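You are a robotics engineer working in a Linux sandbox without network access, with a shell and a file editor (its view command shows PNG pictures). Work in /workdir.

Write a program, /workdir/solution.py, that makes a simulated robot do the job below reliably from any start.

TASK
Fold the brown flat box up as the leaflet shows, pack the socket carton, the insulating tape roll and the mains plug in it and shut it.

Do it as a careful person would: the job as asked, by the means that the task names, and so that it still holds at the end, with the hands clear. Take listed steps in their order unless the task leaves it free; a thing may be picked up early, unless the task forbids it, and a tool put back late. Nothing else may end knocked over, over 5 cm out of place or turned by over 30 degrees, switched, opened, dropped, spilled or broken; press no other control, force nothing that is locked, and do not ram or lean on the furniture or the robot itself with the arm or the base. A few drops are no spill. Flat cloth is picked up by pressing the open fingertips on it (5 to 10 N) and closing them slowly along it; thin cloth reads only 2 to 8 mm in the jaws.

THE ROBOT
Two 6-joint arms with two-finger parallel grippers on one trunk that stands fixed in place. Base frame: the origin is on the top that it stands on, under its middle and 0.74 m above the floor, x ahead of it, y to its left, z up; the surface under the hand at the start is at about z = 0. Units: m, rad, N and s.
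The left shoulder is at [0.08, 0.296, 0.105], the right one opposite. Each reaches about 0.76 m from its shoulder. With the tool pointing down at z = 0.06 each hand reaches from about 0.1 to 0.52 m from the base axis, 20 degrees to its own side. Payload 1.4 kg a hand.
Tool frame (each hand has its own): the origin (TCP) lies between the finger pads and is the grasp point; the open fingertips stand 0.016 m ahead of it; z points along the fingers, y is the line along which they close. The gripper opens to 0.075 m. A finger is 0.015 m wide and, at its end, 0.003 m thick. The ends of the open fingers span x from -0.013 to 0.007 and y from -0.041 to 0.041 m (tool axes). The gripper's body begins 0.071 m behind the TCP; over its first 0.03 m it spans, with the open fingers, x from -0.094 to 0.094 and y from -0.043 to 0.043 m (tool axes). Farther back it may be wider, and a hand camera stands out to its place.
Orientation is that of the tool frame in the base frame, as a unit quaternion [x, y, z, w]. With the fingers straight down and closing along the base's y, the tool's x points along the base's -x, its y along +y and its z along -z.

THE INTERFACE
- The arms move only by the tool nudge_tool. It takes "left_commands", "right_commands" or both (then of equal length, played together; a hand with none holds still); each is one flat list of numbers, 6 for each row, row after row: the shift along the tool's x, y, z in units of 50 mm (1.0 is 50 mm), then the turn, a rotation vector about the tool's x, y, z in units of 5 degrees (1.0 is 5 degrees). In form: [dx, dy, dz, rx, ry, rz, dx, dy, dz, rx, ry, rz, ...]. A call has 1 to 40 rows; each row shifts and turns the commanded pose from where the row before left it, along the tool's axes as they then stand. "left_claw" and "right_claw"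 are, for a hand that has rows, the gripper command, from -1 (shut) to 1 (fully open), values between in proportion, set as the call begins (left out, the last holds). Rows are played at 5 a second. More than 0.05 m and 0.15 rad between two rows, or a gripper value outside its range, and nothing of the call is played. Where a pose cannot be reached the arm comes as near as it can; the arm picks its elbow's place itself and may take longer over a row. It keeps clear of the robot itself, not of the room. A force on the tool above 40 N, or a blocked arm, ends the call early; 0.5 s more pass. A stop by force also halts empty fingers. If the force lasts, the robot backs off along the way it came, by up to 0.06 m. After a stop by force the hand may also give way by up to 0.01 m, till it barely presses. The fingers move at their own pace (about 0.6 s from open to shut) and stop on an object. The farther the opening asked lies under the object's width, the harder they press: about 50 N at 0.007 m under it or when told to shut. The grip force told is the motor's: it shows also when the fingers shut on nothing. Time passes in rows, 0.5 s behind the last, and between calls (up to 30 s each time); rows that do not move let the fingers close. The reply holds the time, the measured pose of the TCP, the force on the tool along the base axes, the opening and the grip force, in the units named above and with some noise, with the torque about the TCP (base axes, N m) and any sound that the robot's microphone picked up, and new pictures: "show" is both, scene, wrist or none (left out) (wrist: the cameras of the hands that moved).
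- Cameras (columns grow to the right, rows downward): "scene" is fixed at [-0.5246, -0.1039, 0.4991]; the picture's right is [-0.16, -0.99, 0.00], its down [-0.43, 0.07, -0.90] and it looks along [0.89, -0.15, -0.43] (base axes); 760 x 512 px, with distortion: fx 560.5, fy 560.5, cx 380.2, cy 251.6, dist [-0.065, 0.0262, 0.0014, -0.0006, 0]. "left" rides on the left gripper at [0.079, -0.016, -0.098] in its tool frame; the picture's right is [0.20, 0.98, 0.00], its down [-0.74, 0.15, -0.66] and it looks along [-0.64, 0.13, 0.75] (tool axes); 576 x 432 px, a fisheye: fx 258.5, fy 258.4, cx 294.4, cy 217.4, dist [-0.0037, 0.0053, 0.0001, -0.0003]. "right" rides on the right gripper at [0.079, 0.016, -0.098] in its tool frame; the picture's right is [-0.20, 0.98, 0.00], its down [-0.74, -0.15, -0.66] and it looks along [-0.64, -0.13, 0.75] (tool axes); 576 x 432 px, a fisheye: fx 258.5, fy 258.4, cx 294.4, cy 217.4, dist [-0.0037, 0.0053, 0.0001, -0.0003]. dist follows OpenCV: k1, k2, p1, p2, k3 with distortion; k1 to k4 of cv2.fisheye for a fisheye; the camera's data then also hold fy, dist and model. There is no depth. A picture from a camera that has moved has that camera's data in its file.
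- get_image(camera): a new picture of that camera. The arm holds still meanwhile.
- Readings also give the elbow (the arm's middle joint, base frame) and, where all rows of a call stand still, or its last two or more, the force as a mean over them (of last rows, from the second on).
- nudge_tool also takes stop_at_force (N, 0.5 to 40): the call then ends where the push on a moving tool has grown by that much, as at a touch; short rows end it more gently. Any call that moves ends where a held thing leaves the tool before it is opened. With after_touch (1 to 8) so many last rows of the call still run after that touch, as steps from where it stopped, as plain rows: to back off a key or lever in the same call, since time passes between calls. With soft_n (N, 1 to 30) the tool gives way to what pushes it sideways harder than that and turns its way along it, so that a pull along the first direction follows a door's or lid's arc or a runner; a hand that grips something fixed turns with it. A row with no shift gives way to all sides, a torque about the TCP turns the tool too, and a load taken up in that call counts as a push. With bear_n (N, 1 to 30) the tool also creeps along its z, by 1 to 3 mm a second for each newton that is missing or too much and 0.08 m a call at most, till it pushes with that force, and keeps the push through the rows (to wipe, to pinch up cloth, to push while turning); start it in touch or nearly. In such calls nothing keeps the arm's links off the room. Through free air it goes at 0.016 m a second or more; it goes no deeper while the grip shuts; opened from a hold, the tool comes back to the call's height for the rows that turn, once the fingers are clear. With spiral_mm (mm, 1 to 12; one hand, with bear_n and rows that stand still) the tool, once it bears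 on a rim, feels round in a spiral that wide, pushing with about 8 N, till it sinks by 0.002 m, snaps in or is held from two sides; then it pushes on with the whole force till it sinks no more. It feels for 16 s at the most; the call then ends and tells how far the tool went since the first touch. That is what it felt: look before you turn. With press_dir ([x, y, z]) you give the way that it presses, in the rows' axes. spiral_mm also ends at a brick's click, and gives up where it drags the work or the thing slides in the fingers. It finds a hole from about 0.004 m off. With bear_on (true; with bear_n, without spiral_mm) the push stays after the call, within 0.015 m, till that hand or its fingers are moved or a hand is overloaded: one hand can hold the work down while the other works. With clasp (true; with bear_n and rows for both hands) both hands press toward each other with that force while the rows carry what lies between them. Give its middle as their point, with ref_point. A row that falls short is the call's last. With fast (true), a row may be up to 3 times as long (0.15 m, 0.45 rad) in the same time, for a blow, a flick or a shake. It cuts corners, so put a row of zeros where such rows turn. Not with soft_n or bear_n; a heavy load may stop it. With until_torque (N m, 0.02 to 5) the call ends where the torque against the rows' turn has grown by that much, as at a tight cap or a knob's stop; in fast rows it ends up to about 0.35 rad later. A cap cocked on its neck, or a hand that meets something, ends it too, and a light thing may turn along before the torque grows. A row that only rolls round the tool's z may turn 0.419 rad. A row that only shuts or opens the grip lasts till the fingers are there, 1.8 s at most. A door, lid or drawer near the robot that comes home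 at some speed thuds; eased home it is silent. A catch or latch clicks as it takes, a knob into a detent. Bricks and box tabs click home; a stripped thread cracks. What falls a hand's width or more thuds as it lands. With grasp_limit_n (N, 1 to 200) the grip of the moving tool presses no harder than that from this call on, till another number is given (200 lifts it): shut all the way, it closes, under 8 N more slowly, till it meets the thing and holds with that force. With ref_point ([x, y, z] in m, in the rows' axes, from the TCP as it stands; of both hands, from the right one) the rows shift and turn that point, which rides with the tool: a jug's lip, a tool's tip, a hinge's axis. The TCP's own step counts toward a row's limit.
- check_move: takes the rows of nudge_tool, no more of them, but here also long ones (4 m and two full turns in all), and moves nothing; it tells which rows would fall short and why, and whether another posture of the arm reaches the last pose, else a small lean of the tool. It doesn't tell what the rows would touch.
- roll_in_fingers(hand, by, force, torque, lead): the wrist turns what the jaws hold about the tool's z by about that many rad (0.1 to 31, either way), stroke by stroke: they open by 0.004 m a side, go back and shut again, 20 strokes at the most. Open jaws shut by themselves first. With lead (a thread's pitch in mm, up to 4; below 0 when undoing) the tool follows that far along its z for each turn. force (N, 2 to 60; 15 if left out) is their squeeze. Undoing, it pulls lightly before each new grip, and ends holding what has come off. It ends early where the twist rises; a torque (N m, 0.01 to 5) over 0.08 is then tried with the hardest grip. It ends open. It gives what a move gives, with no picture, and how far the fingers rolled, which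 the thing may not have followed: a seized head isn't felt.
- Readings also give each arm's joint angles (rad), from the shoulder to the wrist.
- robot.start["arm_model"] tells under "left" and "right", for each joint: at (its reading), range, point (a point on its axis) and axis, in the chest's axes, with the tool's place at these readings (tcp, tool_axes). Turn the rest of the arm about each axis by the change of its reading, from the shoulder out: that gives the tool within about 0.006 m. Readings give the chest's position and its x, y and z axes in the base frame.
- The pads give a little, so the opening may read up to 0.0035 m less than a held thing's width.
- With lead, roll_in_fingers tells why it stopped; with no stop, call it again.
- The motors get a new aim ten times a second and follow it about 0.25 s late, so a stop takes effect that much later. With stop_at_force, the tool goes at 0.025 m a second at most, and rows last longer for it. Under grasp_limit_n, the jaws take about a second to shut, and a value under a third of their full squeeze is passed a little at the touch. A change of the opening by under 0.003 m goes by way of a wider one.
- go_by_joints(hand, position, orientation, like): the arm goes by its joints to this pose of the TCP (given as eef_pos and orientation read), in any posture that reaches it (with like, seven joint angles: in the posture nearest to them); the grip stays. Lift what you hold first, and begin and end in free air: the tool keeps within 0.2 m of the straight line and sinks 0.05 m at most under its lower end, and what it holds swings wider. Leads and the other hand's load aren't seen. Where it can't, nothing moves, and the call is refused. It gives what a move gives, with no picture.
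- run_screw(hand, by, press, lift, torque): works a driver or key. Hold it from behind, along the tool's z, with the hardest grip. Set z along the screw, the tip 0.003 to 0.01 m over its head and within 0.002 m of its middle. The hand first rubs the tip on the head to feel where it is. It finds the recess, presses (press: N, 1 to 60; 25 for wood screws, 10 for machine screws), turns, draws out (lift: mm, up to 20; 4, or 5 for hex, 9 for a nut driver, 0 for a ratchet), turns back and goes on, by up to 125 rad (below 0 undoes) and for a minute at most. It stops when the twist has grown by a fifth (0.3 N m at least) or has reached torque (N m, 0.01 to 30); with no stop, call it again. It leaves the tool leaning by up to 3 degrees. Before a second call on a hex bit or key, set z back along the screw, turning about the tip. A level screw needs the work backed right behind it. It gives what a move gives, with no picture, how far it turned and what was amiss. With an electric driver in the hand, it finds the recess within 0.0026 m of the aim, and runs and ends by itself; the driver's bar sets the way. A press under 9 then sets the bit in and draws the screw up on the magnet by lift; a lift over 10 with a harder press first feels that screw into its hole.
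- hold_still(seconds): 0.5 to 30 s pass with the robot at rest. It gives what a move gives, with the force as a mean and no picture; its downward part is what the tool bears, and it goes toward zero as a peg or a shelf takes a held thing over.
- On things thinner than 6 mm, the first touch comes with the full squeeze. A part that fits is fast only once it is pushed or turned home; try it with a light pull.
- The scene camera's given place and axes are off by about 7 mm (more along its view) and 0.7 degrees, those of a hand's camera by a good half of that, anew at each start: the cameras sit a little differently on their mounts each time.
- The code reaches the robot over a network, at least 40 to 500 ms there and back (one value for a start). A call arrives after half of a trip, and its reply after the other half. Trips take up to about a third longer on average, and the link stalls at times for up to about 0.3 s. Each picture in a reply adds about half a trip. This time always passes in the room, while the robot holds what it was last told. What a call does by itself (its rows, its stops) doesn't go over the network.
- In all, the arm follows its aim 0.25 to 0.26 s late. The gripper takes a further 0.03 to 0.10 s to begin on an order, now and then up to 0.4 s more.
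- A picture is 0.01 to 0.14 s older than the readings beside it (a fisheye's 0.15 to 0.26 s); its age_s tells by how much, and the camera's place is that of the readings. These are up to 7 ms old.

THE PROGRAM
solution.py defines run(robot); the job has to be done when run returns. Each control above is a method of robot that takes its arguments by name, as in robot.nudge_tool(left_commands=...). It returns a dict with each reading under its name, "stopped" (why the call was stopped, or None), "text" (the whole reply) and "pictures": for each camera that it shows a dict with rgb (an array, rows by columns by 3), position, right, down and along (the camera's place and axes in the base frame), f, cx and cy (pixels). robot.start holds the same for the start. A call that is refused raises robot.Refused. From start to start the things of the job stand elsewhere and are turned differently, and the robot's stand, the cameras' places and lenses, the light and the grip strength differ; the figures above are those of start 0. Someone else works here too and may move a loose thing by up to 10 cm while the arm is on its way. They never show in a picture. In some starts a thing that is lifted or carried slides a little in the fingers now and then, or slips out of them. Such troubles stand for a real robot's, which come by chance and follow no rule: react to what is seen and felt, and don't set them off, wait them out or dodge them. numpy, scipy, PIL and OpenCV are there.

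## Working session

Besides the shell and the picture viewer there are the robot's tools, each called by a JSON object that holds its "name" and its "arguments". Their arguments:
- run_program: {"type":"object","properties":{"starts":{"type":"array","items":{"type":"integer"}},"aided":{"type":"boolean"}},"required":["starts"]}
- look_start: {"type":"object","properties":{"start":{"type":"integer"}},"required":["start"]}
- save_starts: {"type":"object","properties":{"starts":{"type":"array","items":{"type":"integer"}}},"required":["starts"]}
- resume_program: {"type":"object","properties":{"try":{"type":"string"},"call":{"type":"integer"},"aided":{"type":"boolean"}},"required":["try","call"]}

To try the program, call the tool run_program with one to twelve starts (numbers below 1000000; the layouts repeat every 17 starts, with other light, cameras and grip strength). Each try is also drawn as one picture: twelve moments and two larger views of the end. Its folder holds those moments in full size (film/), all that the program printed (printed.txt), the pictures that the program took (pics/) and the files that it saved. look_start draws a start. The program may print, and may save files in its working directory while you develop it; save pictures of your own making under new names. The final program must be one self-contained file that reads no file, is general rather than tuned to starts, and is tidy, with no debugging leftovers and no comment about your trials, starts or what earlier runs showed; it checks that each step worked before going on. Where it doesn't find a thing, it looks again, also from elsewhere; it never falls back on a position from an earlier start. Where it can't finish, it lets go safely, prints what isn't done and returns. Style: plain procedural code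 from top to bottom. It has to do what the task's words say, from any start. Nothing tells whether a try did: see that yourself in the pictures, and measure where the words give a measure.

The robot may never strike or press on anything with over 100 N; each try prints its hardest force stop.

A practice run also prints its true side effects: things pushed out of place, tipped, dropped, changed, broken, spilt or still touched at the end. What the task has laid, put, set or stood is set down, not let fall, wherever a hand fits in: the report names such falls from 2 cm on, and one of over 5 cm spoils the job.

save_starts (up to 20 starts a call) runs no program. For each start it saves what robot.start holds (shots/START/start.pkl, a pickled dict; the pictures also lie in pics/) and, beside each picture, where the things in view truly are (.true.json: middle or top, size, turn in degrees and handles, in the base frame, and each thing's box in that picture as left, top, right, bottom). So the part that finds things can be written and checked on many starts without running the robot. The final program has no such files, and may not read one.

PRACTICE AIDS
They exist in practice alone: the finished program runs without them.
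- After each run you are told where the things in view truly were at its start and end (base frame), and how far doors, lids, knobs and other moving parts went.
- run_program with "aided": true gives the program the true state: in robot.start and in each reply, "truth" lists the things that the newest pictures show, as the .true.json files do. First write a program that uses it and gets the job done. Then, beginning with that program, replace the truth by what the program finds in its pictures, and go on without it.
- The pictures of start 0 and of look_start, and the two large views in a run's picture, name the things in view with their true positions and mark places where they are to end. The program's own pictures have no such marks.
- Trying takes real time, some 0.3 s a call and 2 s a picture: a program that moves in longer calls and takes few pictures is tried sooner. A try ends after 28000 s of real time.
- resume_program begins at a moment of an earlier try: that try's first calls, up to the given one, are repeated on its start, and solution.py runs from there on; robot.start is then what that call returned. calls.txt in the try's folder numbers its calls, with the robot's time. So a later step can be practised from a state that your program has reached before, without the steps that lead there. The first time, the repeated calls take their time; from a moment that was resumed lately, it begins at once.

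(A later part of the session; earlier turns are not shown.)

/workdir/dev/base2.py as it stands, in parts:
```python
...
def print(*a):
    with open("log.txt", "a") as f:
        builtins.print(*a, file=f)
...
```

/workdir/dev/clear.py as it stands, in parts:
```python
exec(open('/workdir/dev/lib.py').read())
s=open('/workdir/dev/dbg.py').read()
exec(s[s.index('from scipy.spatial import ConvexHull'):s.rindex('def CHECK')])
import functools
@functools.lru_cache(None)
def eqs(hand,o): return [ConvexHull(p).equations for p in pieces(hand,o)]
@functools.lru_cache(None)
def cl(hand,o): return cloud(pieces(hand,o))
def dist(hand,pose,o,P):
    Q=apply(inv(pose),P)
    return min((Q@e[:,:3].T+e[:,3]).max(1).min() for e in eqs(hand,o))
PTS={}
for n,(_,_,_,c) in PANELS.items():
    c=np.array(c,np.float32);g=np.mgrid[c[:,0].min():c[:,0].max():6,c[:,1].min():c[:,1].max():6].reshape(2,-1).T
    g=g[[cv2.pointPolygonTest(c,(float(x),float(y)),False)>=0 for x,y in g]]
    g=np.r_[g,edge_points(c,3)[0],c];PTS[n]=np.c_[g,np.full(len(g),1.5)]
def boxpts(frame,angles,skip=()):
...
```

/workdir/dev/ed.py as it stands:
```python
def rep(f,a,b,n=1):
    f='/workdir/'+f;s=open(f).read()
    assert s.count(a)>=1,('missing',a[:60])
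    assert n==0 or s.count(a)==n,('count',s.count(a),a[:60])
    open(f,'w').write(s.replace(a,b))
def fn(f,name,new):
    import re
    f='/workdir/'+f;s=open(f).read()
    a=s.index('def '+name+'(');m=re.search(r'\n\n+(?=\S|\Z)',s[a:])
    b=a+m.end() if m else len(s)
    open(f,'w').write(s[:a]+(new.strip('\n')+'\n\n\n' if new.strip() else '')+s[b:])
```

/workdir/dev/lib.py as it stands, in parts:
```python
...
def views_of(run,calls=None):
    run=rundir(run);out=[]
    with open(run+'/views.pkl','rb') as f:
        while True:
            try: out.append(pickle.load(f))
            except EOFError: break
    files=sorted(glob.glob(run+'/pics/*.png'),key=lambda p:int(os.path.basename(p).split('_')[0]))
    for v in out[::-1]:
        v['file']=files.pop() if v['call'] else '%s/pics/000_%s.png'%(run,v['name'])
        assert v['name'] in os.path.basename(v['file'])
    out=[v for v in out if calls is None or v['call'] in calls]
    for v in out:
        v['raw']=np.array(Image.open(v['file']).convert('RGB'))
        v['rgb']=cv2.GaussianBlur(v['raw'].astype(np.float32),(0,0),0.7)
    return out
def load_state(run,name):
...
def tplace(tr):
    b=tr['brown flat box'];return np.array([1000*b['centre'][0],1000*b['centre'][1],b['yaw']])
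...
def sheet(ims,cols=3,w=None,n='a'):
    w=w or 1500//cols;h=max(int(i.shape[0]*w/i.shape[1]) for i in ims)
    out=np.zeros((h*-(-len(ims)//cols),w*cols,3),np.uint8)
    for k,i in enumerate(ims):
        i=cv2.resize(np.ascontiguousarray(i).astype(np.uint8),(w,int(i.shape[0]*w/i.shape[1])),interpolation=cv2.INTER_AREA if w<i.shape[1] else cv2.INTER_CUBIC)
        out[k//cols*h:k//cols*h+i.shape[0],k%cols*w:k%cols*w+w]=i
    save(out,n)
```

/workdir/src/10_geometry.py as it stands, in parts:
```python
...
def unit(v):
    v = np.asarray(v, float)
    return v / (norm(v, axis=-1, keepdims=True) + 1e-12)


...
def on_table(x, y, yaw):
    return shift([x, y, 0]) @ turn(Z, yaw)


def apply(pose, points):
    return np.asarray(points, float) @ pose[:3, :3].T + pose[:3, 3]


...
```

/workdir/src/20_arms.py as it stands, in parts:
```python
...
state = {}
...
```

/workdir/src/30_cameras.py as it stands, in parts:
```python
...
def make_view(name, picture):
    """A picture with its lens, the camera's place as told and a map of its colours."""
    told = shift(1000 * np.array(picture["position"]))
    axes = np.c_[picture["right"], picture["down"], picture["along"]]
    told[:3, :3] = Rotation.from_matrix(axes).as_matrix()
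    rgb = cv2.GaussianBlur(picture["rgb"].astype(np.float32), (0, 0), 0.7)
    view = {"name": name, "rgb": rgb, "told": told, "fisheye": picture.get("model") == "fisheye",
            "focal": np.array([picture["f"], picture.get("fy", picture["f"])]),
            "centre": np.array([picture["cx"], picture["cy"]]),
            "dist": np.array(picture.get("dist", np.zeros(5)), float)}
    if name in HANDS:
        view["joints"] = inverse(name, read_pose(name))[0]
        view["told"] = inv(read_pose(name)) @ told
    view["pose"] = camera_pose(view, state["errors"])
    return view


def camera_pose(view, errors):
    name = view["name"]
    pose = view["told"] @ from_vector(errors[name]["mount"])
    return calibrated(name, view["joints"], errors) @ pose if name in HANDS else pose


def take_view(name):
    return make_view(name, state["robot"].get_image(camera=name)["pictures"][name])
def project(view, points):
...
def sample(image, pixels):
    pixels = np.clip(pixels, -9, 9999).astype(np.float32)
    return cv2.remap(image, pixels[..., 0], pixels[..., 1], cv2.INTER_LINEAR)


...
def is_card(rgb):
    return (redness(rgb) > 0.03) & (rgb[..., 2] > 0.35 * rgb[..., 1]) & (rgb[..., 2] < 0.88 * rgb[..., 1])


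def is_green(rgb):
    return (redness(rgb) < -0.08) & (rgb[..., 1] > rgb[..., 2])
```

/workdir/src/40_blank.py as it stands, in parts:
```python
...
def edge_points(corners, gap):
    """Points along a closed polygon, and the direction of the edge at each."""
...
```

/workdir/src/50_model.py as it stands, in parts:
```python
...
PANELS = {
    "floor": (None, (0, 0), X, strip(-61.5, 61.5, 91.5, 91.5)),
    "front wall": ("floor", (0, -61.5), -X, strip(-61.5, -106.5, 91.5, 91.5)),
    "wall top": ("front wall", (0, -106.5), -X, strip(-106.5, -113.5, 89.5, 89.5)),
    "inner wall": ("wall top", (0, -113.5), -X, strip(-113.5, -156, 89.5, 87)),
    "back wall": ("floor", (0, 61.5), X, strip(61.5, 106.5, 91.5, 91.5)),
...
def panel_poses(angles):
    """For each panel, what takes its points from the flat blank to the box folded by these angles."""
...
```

View /workdir/v/top.png

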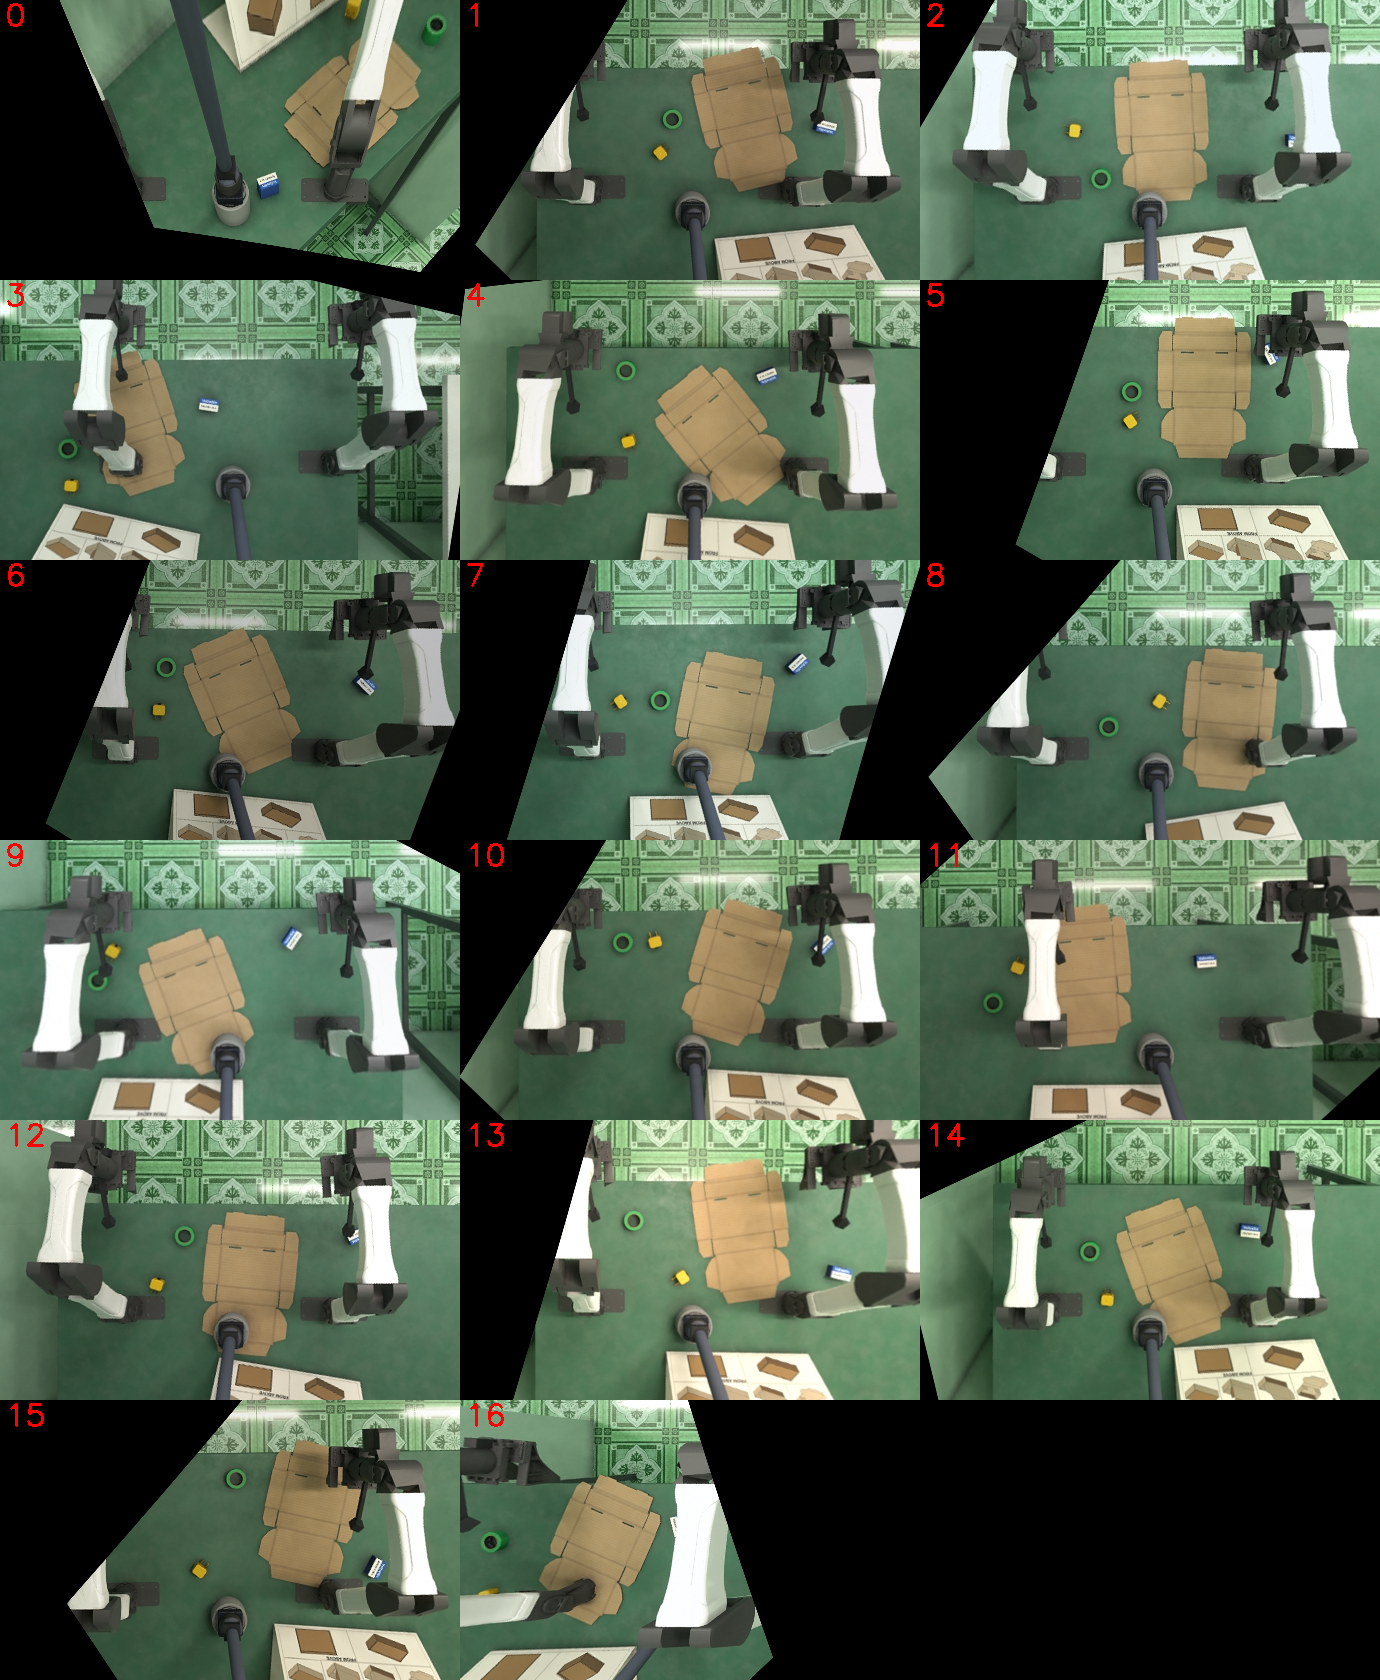

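```bash
cd /workdir && cat > src/55_fit.py <<'E'
def card_mesh():
    """The panels as arrays: their rings for drawing, their bounding lines, and points along their edges."""
    rings, bounds, edges = [], [], []
    for index, (_, _, _, corners) in enumerate(PANELS.values()):
        corners = np.c_[cv2.convexHull(np.float32(corners))[:, 0], np.full(len(corners), 1.5)]
        ahead = np.roll(corners, -1, axis=0)
        ring = np.concatenate([np.linspace(a, b, 2 + int(norm(b - a) / 25))[:-1] for a, b in zip(corners, ahead)])
        rings.append([np.pad(ring, ((0, 28 - len(ring)), (0, 0)), "edge") + z * Z for z in (-1.5, 0, 1.5)])
        outward = np.cross(unit(ahead - corners), Z)
        bounds.append(np.resize(np.c_[outward[:, :2], -np.sum(outward * corners, axis=1)], (6, 3)))
        points, directions = edge_points(corners, 6)
        edges.append(np.c_[np.full(len(points), index), points, directions])
    edges = np.concatenate(edges)
    return np.array(rings), np.array(bounds), edges[:, 0].astype(int), edges[:, 1:4], edges[:, 4:]


RINGS, BOUNDS, EDGE_PANEL, EDGE_POINT, EDGE_DIRECTION = card_mesh()


def cover_score(view, poses):
    """How much card colour the panels cover in the picture, less the green that they cover."""
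    rings = RINGS @ poses[:, None, :3, :3].swapaxes(2, 3) + poses[:, None, None, :3, 3]
    mask = np.zeros(view["card"].shape, np.uint8)
    for ring in np.round(8 * project(view, rings)).astype(np.int32).reshape(-1, RINGS.shape[2], 2):
        cv2.fillPoly(mask, [ring], 1, shift=3)
    return cv2.mean(view["card"], mask)[0] * cv2.countNonZero(mask)


def edge_score(view, poses):
    """How well the panels' visible edges lie on steps of brightness."""
    eye, back = view["pose"][:3, 3], inv(poses)
    rotations = poses[EDGE_PANEL, :3, :3]
    points = (rotations @ EDGE_POINT[..., None])[..., 0] + poses[EDGE_PANEL, :3, 3]
    directions = (rotations @ EDGE_DIRECTION[..., None])[..., 0]
    near = (back[:, :3, :3] @ eye + back[:, :3, 3])[:, None]
    far = (points + 4 * unit(eye - points)) @ back[:, :3, :3].swapaxes(1, 2) + back[:, None, :3, 3]
    part = (near[..., 2:] - 1.5) / (near[..., 2:] - far[..., 2:] + 1e-9)
    crossing = (near + part * (far - near))[..., :2] @ BOUNDS[..., :2].swapaxes(1, 2) + BOUNDS[:, None, :, 2]
    seen = ~np.any((crossing.max(axis=2) < 0) & (part[..., 0] > 0) & (part[..., 0] < 1), axis=0)
    faces = points[seen] + np.array([-1.5, 1.5])[:, None, None] * rotations[seen, :, 2]
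    pixels = project(view, faces)
    along = unit(project(view, faces + directions[seen]) - pixels)
    slope = sample(view["slope"], pixels)
    across = np.abs(slope[..., 0] * along[..., 1] - slope[..., 1] * along[..., 0])
    lengthwise = np.abs(np.sum(slope[..., :2] * along, axis=-1))
    return np.sum(slope[..., 2] * (across / (across + lengthwise + 0.03) - 0.25))


def box_score(views, box):
    frame = on_table(box["x"], box["y"], box["yaw"])
    poses = frame @ np.array(list(panel_poses(box).values())[1:])
    score = 0
    for view in views:
        pixel_size = norm(view["pose"][:3, 3] - frame[:3, 3]) / view["focal"][0]
        score += cover_score(view, poses) * pixel_size + edge_score(view, poses) * 8 / max(pixel_size, 1)
    return score


def fit_box(views, box, spans):
    """Fit the box's place and the named folds to the pictures; spans tells how far each may be off."""
    box = dict(box)
    best = box_score(views, box)
    for share, count in ((1, 8), (0.5, 6), (0.15, 3), (0.05, 2)):
        for name, span in spans.items():
            reach = max(span * share, 0.6 if name in PLACE else 2)
            steps = count if name in PLACE else max(count // 2, int(reach / 3.5))
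            for value in box[name] + np.linspace(-reach, reach, 2 * steps):
                if name in PLACE or -5 < value < 125:
                    score = box_score(views, {**box, name: value})
                    if score > best + 0.3 * abs(value - box[name]):
                        best, box[name] = score, value
    return box


E
cd dev && python3 - <<'E'
from ed import *
rep('src/30_cameras.py','''    view["pose"] = camera_pose(view, state["errors"])
    return view
''','''    view["pose"] = camera_pose(view, state["errors"])
    return {**view, **card_maps(rgb)}


def card_maps(rgb):
    """For each pixel: 1 for card and -1 for green, and the slope of the brightness on the card."""
    card = is_card(rgb).astype(np.float32)
    light = np.log(rgb[..., 0] + 15)
    slope = np.dstack([*np.gradient(light)[::-1], cv2.dilate(card, np.ones((3, 3)))])
    return {"card": card - is_green(rgb), "slope": slope}
''')
rep('src/50_model.py','END = {','PLACE = ("x", "y", "yaw")\nEND = {')
rep('dev/lib.py',"(0,0),0.7)\n","(0,0),0.7); v.update(card_maps(v['rgb']))\n")
open('lib.py','a').write('''
TN={n:"brown flat box "+{"left wing":"left lid wing","right wing":"right lid wing","flap":"lid flap"}.get(n,n) for n in PANELS if n!="floor"}
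AB={"left side": "Ls", "right side": "Rs", "left front ear": "Lf", "right front ear": "Rf", "left back ear": "Lb", "right back ear": "Rb","front wall": "fw", "wall top": "wt", "inner wall": "iw", "back wall": "bw", "lid": "lid", "left wing": "Lw", "right wing": "Rw", "flap": "fl","x":"x","y":"y","yaw":"yaw"}
def tbox(tr):
    return dict(zip(PLACE,tplace(tr)),**{n:tr[t]['now'] if t in tr else 0 for n,t in TN.items()})
def draw(v,box,col=(255,255,0),im=None):
    im=v['raw'].copy() if im is None else im
    poses=on_table(box['x'],box['y'],box['yaw'])@np.array(list(panel_poses(box).values())[1:])
    for P,r in zip(poses,RINGS): cv2.polylines(im,[np.round(8*project(v,apply(P,r[1]))).astype(np.int32)],True,col,1,cv2.LINE_AA,3)
    return im
''')
open('t7.py','w').write('''
exec(open('/workdir/dev/lib.py').read())
cv2.setNumThreads(1)
rng=np.random.default_rng(0)
for run in sys.argv[1:]:
    try: V=views_of(run)
    except Exception as e: print(run,'skip',repr(e)[:40]); continue
    for i in range(len(V)-2):
        g=V[i:i+3]
        if [v['name'] for v in g]!=['scene','left','right'] or g[2]['call']!=g[0]['call']+2: continue
        T=tbox(g[2]['truth'])
        b={k:x+rng.uniform(-1,1)*({'x':8,'y':8,'yaw':3}.get(k,15 if abs(x)>3 else 0)) for k,x in T.items()}
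        spans={'x':16,'y':16,'yaw':6,**{k:25 for k in TN if abs(T[k])>3}}
        t=time.time();f=fit_box(g,b,spans)
        print(run,g[2]['call'],'%.1fs'%(time.time()-t),'d%.0f'%(box_score(g,f)-box_score(g,T)),' '.join('%.1f'%(f[k]-T[k]) for k in PLACE),' '.join('%s%.0f%+.0f'%(AB[k],T[k],f[k]-T[k]) for k in TN if abs(f[k]-T[k])>3))
''')
E
cd .. && export OMP_NUM_THREADS=1 && (python3 dev/t7.py 018 019 020 021 022 023 024 > /tmp/a & python3 dev/t7.py 028 030 033 036 037 038 040 044 045 047 > /tmp/b; wait; cat /tmp/a /tmp/b)
```

```text
018 74 0.9s d54 1.4 -0.5 -0.1 Lf-14+7 Lb-14-10
018 109 1.1s d371 1.4 0.7 -0.1 Rs33-4 Ls84+4 Lf-14-3 Lb-14-11
019 58 0.8s d529 1.9 0.9 -0.1 
019 66 0.8s d244 0.9 -0.7 0.2 
019 81 0.9s d787 2.0 0.4 -0.2 
019 89 0.9s d1017 1.6 -0.4 0.1 Rs3-5 Ls81-3
019 108 0.9s d572 1.2 -0.9 -0.1 Rs5-7
019 127 0.9s d425 0.5 -2.2 -0.2 Rs5-5
020 54 0.9s d-46 30.8 3.5 0.4 Ls9-4
020 62 0.9s d257 0.6 0.7 0.0 
020 73 1.2s d1322 1.7 -1.4 -0.1 Rs22-9 Ls81+3
020 81 1.1s d106 1.2 -0.3 0.3 
020 103 1.3s d453 1.7 0.9 0.4 Rs82+20 Rf89+3
021 91 1.1s d377 1.5 -0.7 0.0 
021 109 1.4s d389 1.0 0.2 0.6 Rf75+4
021 127 1.8s d429 0.7 -1.4 -0.0 Rf75+5 Ls77+3
021 137 1.8s d1428 -1.4 -2.3 0.5 Rs82+6 Lb88-9
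021 146 1.9s d2367 2.6 -0.5 0.4 Rs84+13 Rb86-27 Ls77-9 Lf82+29 Lb88-41
021 152 2.1s d3650 -4.3 -0.3 0.6 wt12-8 Rb85+10 Lb88-10
021 163 1.9s d1686 -2.7 -1.0 -0.4 wt12-4 Rb84-6 Lb88-8
022 147 1.9s d2467 -3.9 -1.0 0.5 Rb82+11 Lf82+19 Lb88-9
022 153 2.3s d-1142 -2.0 -18.1 1.3 fw19+10 wt32+4 Rs80+8 Rf75+18 Lf82+16 Lb88-47
022 164 2.1s d515 -4.0 -0.8 -0.9 wt62+9 iw9-8 Rb79-8 Ls82+6 Lb88+5
023 147 1.9s d3549 1.2 -2.2 1.0 Rs82+8 Rf75+5 Ls77-7 Lf82-4 Lb88-40
023 157 2.3s d3310 4.4 -2.5 0.9 wt35+11 iw9-3 Rs82+15 Ls82-10 Lf82+22 Lb88-53
023 171 2.2s d1111 -0.4 -1.4 0.4 fw54-3 wt54+10 Rs82+5 Rf82-4 Lf82+19 Lb87-14
024 147 1.8s d3971 -3.2 0.0 0.9 Rb88+13 Lf82+24 Lb88+5
024 153 2.3s d3059 -5.2 -2.3 -0.1 fw8-7 wt30+4 iw13+9 Rs77+6 Rf75+4 Rb88+14 Lb88-9
024 171 2.2s d861 -2.1 -1.3 -0.0 wt27-6 Rs75+3 Rb88-5 Lb87+4
028 158 1.8s d2949 -2.2 -0.3 0.7 wt56-10 iw8+10 Rs82+7 Rb88+4 Lf82-3
030 168 2.0s d1759 -2.1 0.3 0.1 wt44-6 iw16+5 Rs82+4
033 190 1.8s d1205 -1.9 -2.3 -0.1 wt52+9 Rs82+5 Rf81+22 Lf82+25 Lb87-5
037 208 1.9s d782 -2.3 -1.7 -0.6 fw89+14 wt85-18 Rf90-7 Rb88-6 Lf90-6
038 227 2.3s d1980 -2.3 -3.1 0.1 fw89+3 wt84-11 iw95+14 Rs89+5 Rf90-4 Rb88-3 Lf90+14
038 266 2.5s d20955 1.4 25.0 1.1 fw89-28 wt84-4 iw95+13 bw32-25 Rs89+3 Rf90+31 Rb88+4 Rw52+41 Ls89-9 Lf90+11
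040 269 3.0s d1399 -0.1 -1.6 -0.0 wt84-4 iw96+13 fl97-4 Rs89+8 Rf90+34 Rb88-22 Rw76+9 Lf90+13 Lb88-4 Lw75-15
044 300 2.8s d1780 -2.7 -4.5 -0.6 fw89+14 wt83+19 iw96-9 bw91-3 lid94+10 fl105+19 Rf90+26 Ls90+4 Lf90+26 Lb90-8
044 305 2.9s d1355 -7.4 6.0 0.0 fw89-14 wt83+7 iw96+12 bw85+10 lid77-11 Rf90+5 Rw88+25 Ls90+4 Lf90-7 Lw88-5
045 287 2.9s d160 4.7 2.2 0.0 fw89+11 iw96+13 bw90+4 lid50-5 fl72+17 Rs89+11 Rf90+11 Ls89-9 Lf90-4 Lb90-3 Lw86-6
045 298 2.9s d-1257 -2.6 -2.0 0.2 fw89+24 wt83+4 iw96+7 bw91-10 lid55+9 fl98+5 Rb90-11 Rw87-4 Lf90-3 Lb90+7
045 304 2.9s d536 2.0 -0.9 -1.1 wt83-7 bw91-12 lid54+11 fl128-9 Rs89+28 Rf90+10 Rb90-11 Rw87-3 Ls89-5 Lb90+27 Lw87-10
045 312 3.0s d1222 -2.7 -0.4 0.4 fw89-13 wt83-16 iw96-8 fl64+4 Rb90-6 Lf90-4 Lb89-5
047 296 3.0s d-379 2.8 -0.8 0.4 fw89+18 wt83+10 fl104+20 Rs89+4 Rf90-3 Rb90-7 Ls89-6 Lf90-5 Lb89-9 Lw87-14
047 304 3.0s d70 14.3 4.4 0.1 wt83+7 iw96+3 bw87+7 lid94+3 Rs90+22 Rf90+10 Rb90-7 Rw87-3 Ls90-17 Lf90+5 Lb89-6 Lw88-26
```

```bash
cd /workdir && cat > dev/t8.py <<'E'
exec(open('/workdir/dev/lib.py').read())
ims=[]
for a in sys.argv[1:]:
    run,c=a.split(':');c=int(c)
    g=views_of(run,range(c-2,c+1));T=tbox(g[2]['truth'])
    for v in g[1:]:
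        b=fit_box([v],T,{'x':5,'y':5,'yaw':2});print([round(b[k]-T[k],1) for k in PLACE])
        p=project(v,apply(on_table(T['x'],T['y'],T['yaw']),[0,20,0])).astype(int)
        x,y=np.clip(p[0]-175,0,576-350),np.clip(p[1]-125,0,432-250)
        big=dict(v,raw=cv2.resize(v['raw'][y:y+250,x:x+350],None,fx=2,fy=2,interpolation=cv2.INTER_CUBIC),focal=v['focal']*2,centre=(v['centre']-[x,y])*2+0.5)
        ims.append(cv2.addWeighted(draw(big,b),0.4,big['raw'],0.9,0))
sheet(ims,2,700)
E
python3 dev/t8.py 021:137 038:227
```

```text
[np.float64(-1.5), np.float64(-0.1), np.float64(0.7)]
[np.float64(-3.0), np.float64(-3.2), np.float64(0.7)]
[np.float64(-1.4), np.float64(-2.8), np.float64(-1.1)]
[np.float64(-2.0), np.float64(-1.7), np.float64(0.2)]
```

View /workdir/v/a.png

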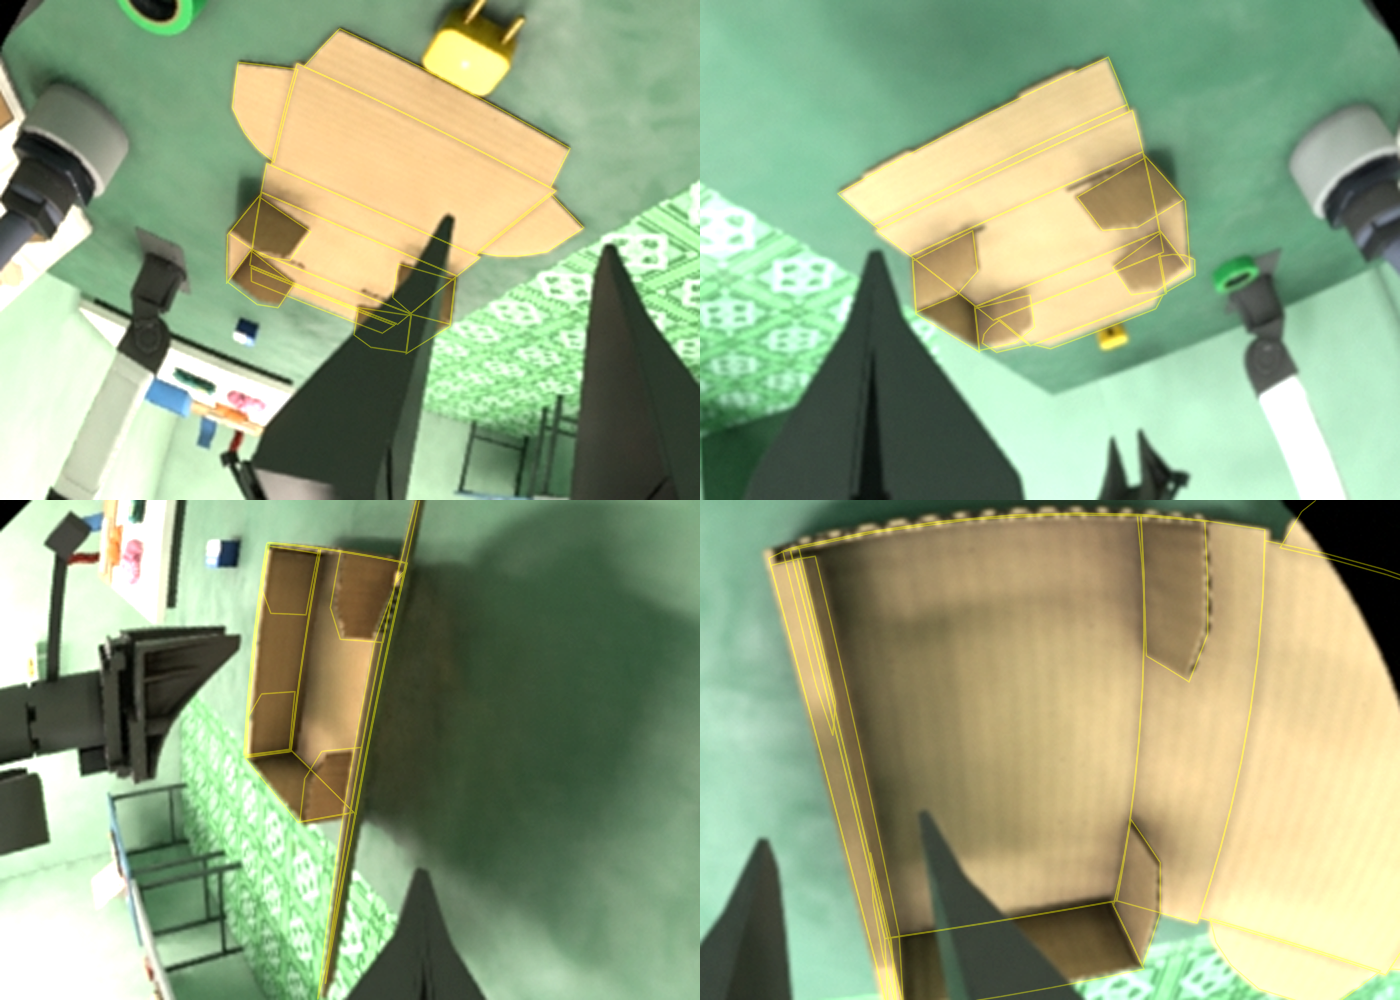

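```bash
cd /workdir && ls runs/037_start2; for n in 031 032 033 034 035 036 037; do ./lg $n | cut -c1-170; done
```

```text
calls.txt
film
film.png
front.pkl
log.txt
pics
printed.txt
solution.py
views.pkl
== 031_start2
149 (5, 55, 14) r[-0 -131 37.7] F[-0 -3 2] o48.1 | Ls=77 Rs=82 Lf=82 Rf=75 Lb=88 Rb=88 wt=73 iw=18 
150 (30, 62, 16) r[-2 -101 54.1] F[-4 -3 -2] o48.2 | fw=7 wt=54 iw=12 
151 (55, 65, 18) r[-3 -88 52.8] F[4 -3 1] o48.2 | wt=68 iw=15 
152 (72, 72, 22) r[-5 -86 37.3] F[-0 -5 -2] o48.3 | fw=2 wt=73 
153 (86, 78, 28) r[-7 -88 21.5] F[-3 -6 -1] o48.3 | wt=67 
154 (90, 88, 40) r[-5 -92 12.8] F[-1 -2 1] o48.2 | wt=64 
MARK front2 154 t 284.7
155 roll r[-6 -85 15.8] F[1 -9 0] o43.0 | fw=12 wt=74 
156 roll r[-6 -89 14.7] F[2 -6 3] o35.5 | fw=10 wt=77 
157 roll r[-5 -93 13.4] F[3 -5 2] o27.2 | fw=7 wt=80 
158 roll r[-5 -97 10.9] F[2 -5 2] o18.5 | fw=3 wt=85 
159 roll r[-6 -105 10.5] F[4 -6 3] o2.0 | fw=1 wt=89 iw=13 
160 roll r[-6 -105 10.5] F[4 -6 2] o2.0 |  
162 open r[-6 -88 9.1] F[2 -4 1] o40.4 | wt=81 
167 done | wt=49 iw=9 ([0.278, -0.019, 0.002], 1.0, 0)
MARK front 167 t 300.8
== 032_start2
139 hold l[-15 -78 -2.8] F[-1 6 24] o0.1 | Ls=77 Rs=82 Lf=82 Rf=75 Lb=88 Rb=88 
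141 push r[-1 -149 18.3] F[0 -10 2] o34.2 |  
142 lift r[-0 -125 62.9] F[2 -7 0] o34.0 | wt=41 iw=26 
143 off r[-0 -158 22.7] F[-0 -1 4] o34.0 | wt=17 iw=9 
145 hold l[-16 35 -1.2] F[-4 7 22] o0.1 |  ([0.278, -0.041, 0.001], 0.0, 0)
MARK front0 145 t 272.1
146 25 r[1 -108 56.6] F[1 -2 -4] o34.0 | fw=29 wt=24 iw=11 
147 68 r[1 -70 78.5] F[-6 2 1] o34.0 | Rs=76 Rf=82 fw=66 wt=25 
148 rel r[1 -175 30.8] F[3 -1 -1] o34.0 | Rf=75 fw=22 wt=14 iw=7 
MARK front1 148 t 278.2
150 (30, 18, 9) r[-2 -141 37.0] F[1 -3 -0] o48.0 | fw=34 wt=19 iw=10 
151 (50, 24, 12) r[-2 -114 57.8] F[2 -3 -4] o48.0 | Rs=75 Rf=78 fw=57 wt=21 
152 (66, 34, 20) r[-2 -89 63.3] F[-2 -5 1] o48.0 | Lf=85 Rf=84 fw=74 wt=26 iw=13 
153 (70, 55, 25) r[-2 -71 57.2] F[-0 -3 7] o47.8 | Lf=89 Rf=91 fw=85 wt=34 iw=17 
154 (74, 72, 26) r[-3 -60 51.2] F[-4 -5 4] o47.8 | Rs=77 Lf=106 Rf=105 fw=93 wt=41 iw=21 
155 (86, 78, 28) r[-3 -58 49.8] F[-1 -7 9] o48.1 | Lf=108 Rf=109 wt=46 iw=25 ([0.278, -0.042, 0.001], 0.0, 0)
156 (90, 88, 40) r[-3 -58 48.4] F[-4 -7 16] o47.9 | Ls=79 Rs=79 iw=32 ([0.278, -0.041, 0.001], 0.0, 0)
MARK front2 156 t 286.7
157 roll r[-3 -54 48.1] F[2 -6 17] o41.5 | Ls=83 Rs=83 wt=50 iw=41 ([0.278, -0.042, 0.001], 0.0, 0)
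158 roll r[-3 -51 46.4] F[2 -3 18] o34.4 | wt=52 
159 roll r[-2 -48 45.9] F[1 -2 20] o26.2 | Ls=85 Rs=85 fw=92 wt=54 
160 roll r[-2 -50 45.9] F[1 -1 22] o19.9 | wt=56 iw=38 
161 roll r[-2 -53 47.0] F[1 -1 22] o0.0 | Rf=106 wt=66 iw=24 
162 roll r[-2 -53 46.9] F[0 0 22] o0.0 |  
164 open r[-2 -51 46.6] F[-0 0 21] o40.0 | Ls=88 Rs=88 Lf=87 Rf=87 fw=69 wt=81 iw=27 
169 done | Ls=82? Rs=82 Lf=82 Rf=81 fw=52 wt=42 iw=20 ([0.278, -0.037, 0.002], 0.0, 0)
MARK front 169 t 302.0
== 033_start2
171 hold l[-15 37 -1.7] F[-1 5 24] o0.0 | Ls=82 Rs=82 Lf=82 Rf=81 Lb=88 Rb=88 fw=52 wt=42 iw=20 ([0.278, -0.037, 0.001], 0.0, 0)
173 (52, 42, 20) r[-1 -101 64.1] F[-1 -2 -0] o47.9 |  
174 (62, 60, 26) r[-3 -83 54.9] F[1 -2 2] o47.9 | fw=59 wt=59 iw=26 
175 (66, 78, 32) r[-2 -69 46.2] F[0 -1 4] o47.9 | Lf=91 Rf=92 fw=69 wt=68 iw=30 
176 (80, 82, 34) r[-2 -54 41.0] F[-4 -3 3] o47.9 | Ls=86 Rs=86 Lf=111 Rf=111 fw=87 
177 (88, 88, 42) r[-2 -51 37.8] F[3 0 12] o48.0 | Ls=89 Rs=89 Lf=116 Rf=116 fw=92 
MARK front2 177 t 316.0
178 roll r[-2 -44 34.4] F[-0 -3 8] o42.0 | Ls=92 Rs=88 Lf=106 Rf=92 fw=90 wt=73 iw=38 
179 roll r[-2 -47 23.3] F[1 -0 5] o35.5 | Ls=89 Rs=89 Lf=93 wt=89 iw=42 
180 roll r[-2 -52 20.6] F[2 1 6] o25.4 | Lf=91 Rf=90 wt=98 iw=48 ([0.278, -0.038, 0.001], 0.0, 0)
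181 roll r[-2 -55 20.8] F[-1 -1 5] o19.3 | Lf=90 iw=61 
182 roll r[-2 -56 20.9] F[-1 -1 7] o16.3 | wt=82 iw=81 
183 roll r[-2 -56 20.9] F[1 -1 7] o15.8 |  
185 open r[-3 -56 22.6] F[1 0 0] o39.7 | fw=87 wt=75 iw=68 
190 done | Ls=82? Rs=82 Lf=82 Rf=81 fw=52 wt=52 iw=45 ([0.275, -0.036, 0.002], 0.0, 0)
MARK front 190 t 332.2
== 034_start2
178 roll r[-3 -45 35.0] F[-0 -3 10] o44.1 | Ls=92 Rs=88 Lf=108 Rf=94 Lb=88 Rb=88 fw=91 wt=72 iw=38 
179 roll r[-2 -44 32.9] F[1 -0 15] o39.3 | Lf=107 wt=69 iw=45 
180 roll r[-5 -52 2.2] F[-0 0 3] o30.9 | Ls=89 Rs=89 Lf=89 Rf=89 fw=88 wt=87 iw=65 ([0.278, -0.038, 0.001], 0.0, 0)
   ! 181 [('stopped', 'stopped in row 4 (right hand): the held thing left the tool; the commanded pose is now the measured one')]
181 roll r[-5 -53 2.9] F[0 -0 0] o28.2 | wt=89 ([0.278, -0.039, 0.002], 0.0, 0)
182 roll r[-2 -51 3.7] F[5 4 -0] o27.8 | wt=87 iw=69 ([0.281, -0.038, 0.002], 0.0, 0)
183 roll r[-1 -58 4.6] F[-1 0 -0] o8.7 | fw=90 wt=72 iw=108 ([0.281, -0.034, 0.003], 0.0, 0)
184 roll r[-1 -58 4.6] F[-1 1 -0] o8.7 |  
186 open r[-1 -57 5.4] F[0 1 -0] o39.9 | fw=83 wt=49 iw=82 ([0.282, -0.046, 0.002], 0.0, 0)
192 done | fw=86 wt=54 iw=95 ([0.264, -0.265, 0.125], 45.0, 9)
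MARK front 192 t 335.5
== 035_start2
178 roll r[-1 -58 8.2] F[-5 -4 -2] o26.1 | Ls=89 Rs=89 Lf=90 Rf=90 Lb=87 Rb=88 fw=88 wt=86 iw=72 ([0.282, -0.043, 0.004], 0.0, 1)
179 roll r[-1 -60 8.7] F[-7 -4 -2] o8.9 | fw=90 wt=71 iw=109 ([0.282, -0.037, 0.005], 0.0, 1)
180 roll r[-1 -60 8.8] F[-2 -1 -3] o8.9 |  
181 roll r[-1 -60 8.8] F[-2 -1 -3] o8.9 |  
182 roll r[-1 -61 3.7] F[-2 -0 8] o8.9 |  ([0.282, -0.037, 0.002], 0.0, 0)
183 roll r[-1 -62 3.0] F[3 2 18] o8.9 |  
184 roll r[-2 -62 1.7] F[-0 1 24] o8.9 | wt=73 
185 roll r[-1 -62 2.7] F[0 0 17] o8.9 | iw=108 
186 roll r[-0 -60 4.9] F[-1 -0 -1] o8.9 |  
time: 338.1
left_eef_pos: [0.2628, -0.0007, 0.026]
left_orientation: [0.032, 0.918, -0.394, 0.024]
left_ft_force: [-1.5, 0.2, 0.6]
left_mean force: [-0.73, 0.71, 1.14]
left_wrist_torque: [-0.17, 0.0, 0.01]
left_opening: 0.0001
left_grasp_force: 40.0
left_joint angles: [0.642, 0.183, 0.0, 2.309, 0.072, 0.963, 0.757]
left_elbow: [0.1142, 0.2604, 0.3632]
right_eef_pos: [0.2789, -0.0931, 0.023]
right_orientation: [0.002, 1.0, 0.001, -0.003]
right_ft_force: [-1.1, -0.5, -1.2]
right_mean force: [-2.33, -1.51, -0.98]
right_wrist_torque: [-0.01, 0.01, -0.02]
right_opening: 0.0089
right_grasp_force: 38.3
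right_joint angles: [0.663, 0.312, 0.0, 1.876, 0.956, 1.564, 0.667]
right_elbow: [0.1403, -0.2399, 0.3556]
right joints allow a turn about the tool's z of: [1.396, -2.793]
chest position: [0.0, -0.0002, 0.1051]
chest axes: [[1.0, 0.0, 0.0], [0.0, 1.0, 0.0], [0.0, 0.0, 1.0]]
188 open r[-0 -60 5.0] F[-0 -1 -0] o39.6 |  ([0.282, -0.038, 0.002], 0.0, 0)
MARK front 188 t 339.7
== 036_start2
178 o 8 52.4 r[-4 -61 4.7] F[-0 0 -0] o8.5 | Ls=88 Rs=88 Lf=90 Rf=90 Lb=87 Rb=88 fw=90 wt=72 iw=108 ([0.281, -0.034, 0.003], 0.0, 0)
179 o 8 52.7 r[-4 -61 4.7] F[-1 0 -0] o8.5 |  
180 o 11.2 0.0 r[-3 -61 4.8] F[0 1 0] o11.2 | wt=70 ([0.282, -0.036, 0.002], 0.0, 0)
   ? left [-45. -56.  60.] other hand -4
   ? left [-45. -56.  50.] other hand -4
182 over l[-42 -67 152.3] F[-4 5 0] o0.1 |  
   ? left [-45. -56.  48.] other hand -4
183 press l[-41 -68 142.5] F[-1 3 6] o0.1 |  ([0.283, -0.037, 0.002], 0.0, 0)
   ? left [-45. -56.  48.] other hand -3
184 press l[-41 -69 137.6] F[-0 5 13] o0.1 | wt=72 iw=106 ([0.283, -0.04, 0.002], 0.0, 0)
   ? left [-45. -56.  48.] other hand -2
185 press l[-41 -70 131.8] F[-4 9 18] o0.1 |  ([0.284, -0.04, 0.002], 0.0, 0)
188 open r[-2 -63 4.6] F[0 0 -1] o39.7 |  
MARK front 188 t 344.6
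== 037_start2
196 free | Ls=88 Rs=88 Lf=90 Rf=90 Lb=87 Rb=88 fw=90 wt=72 iw=106 
198 press r[-0 -56 52.2] F[-6 -4 -1] o0.2 |  
199 press r[-1 -58 47.5] F[4 4 7] o0.2 | wt=78 iw=101 
   ! 200 [('heard', 'click, click')]
200 press r[-1 -58 46.2] F[0 2 16] o0.2 | wt=81 iw=98 
201 press r[-3 -59 43.8] F[1 2 24] o0.2 | wt=84 iw=95 
204 after |  
208 done |  
MARK front 208 t 356.2
```

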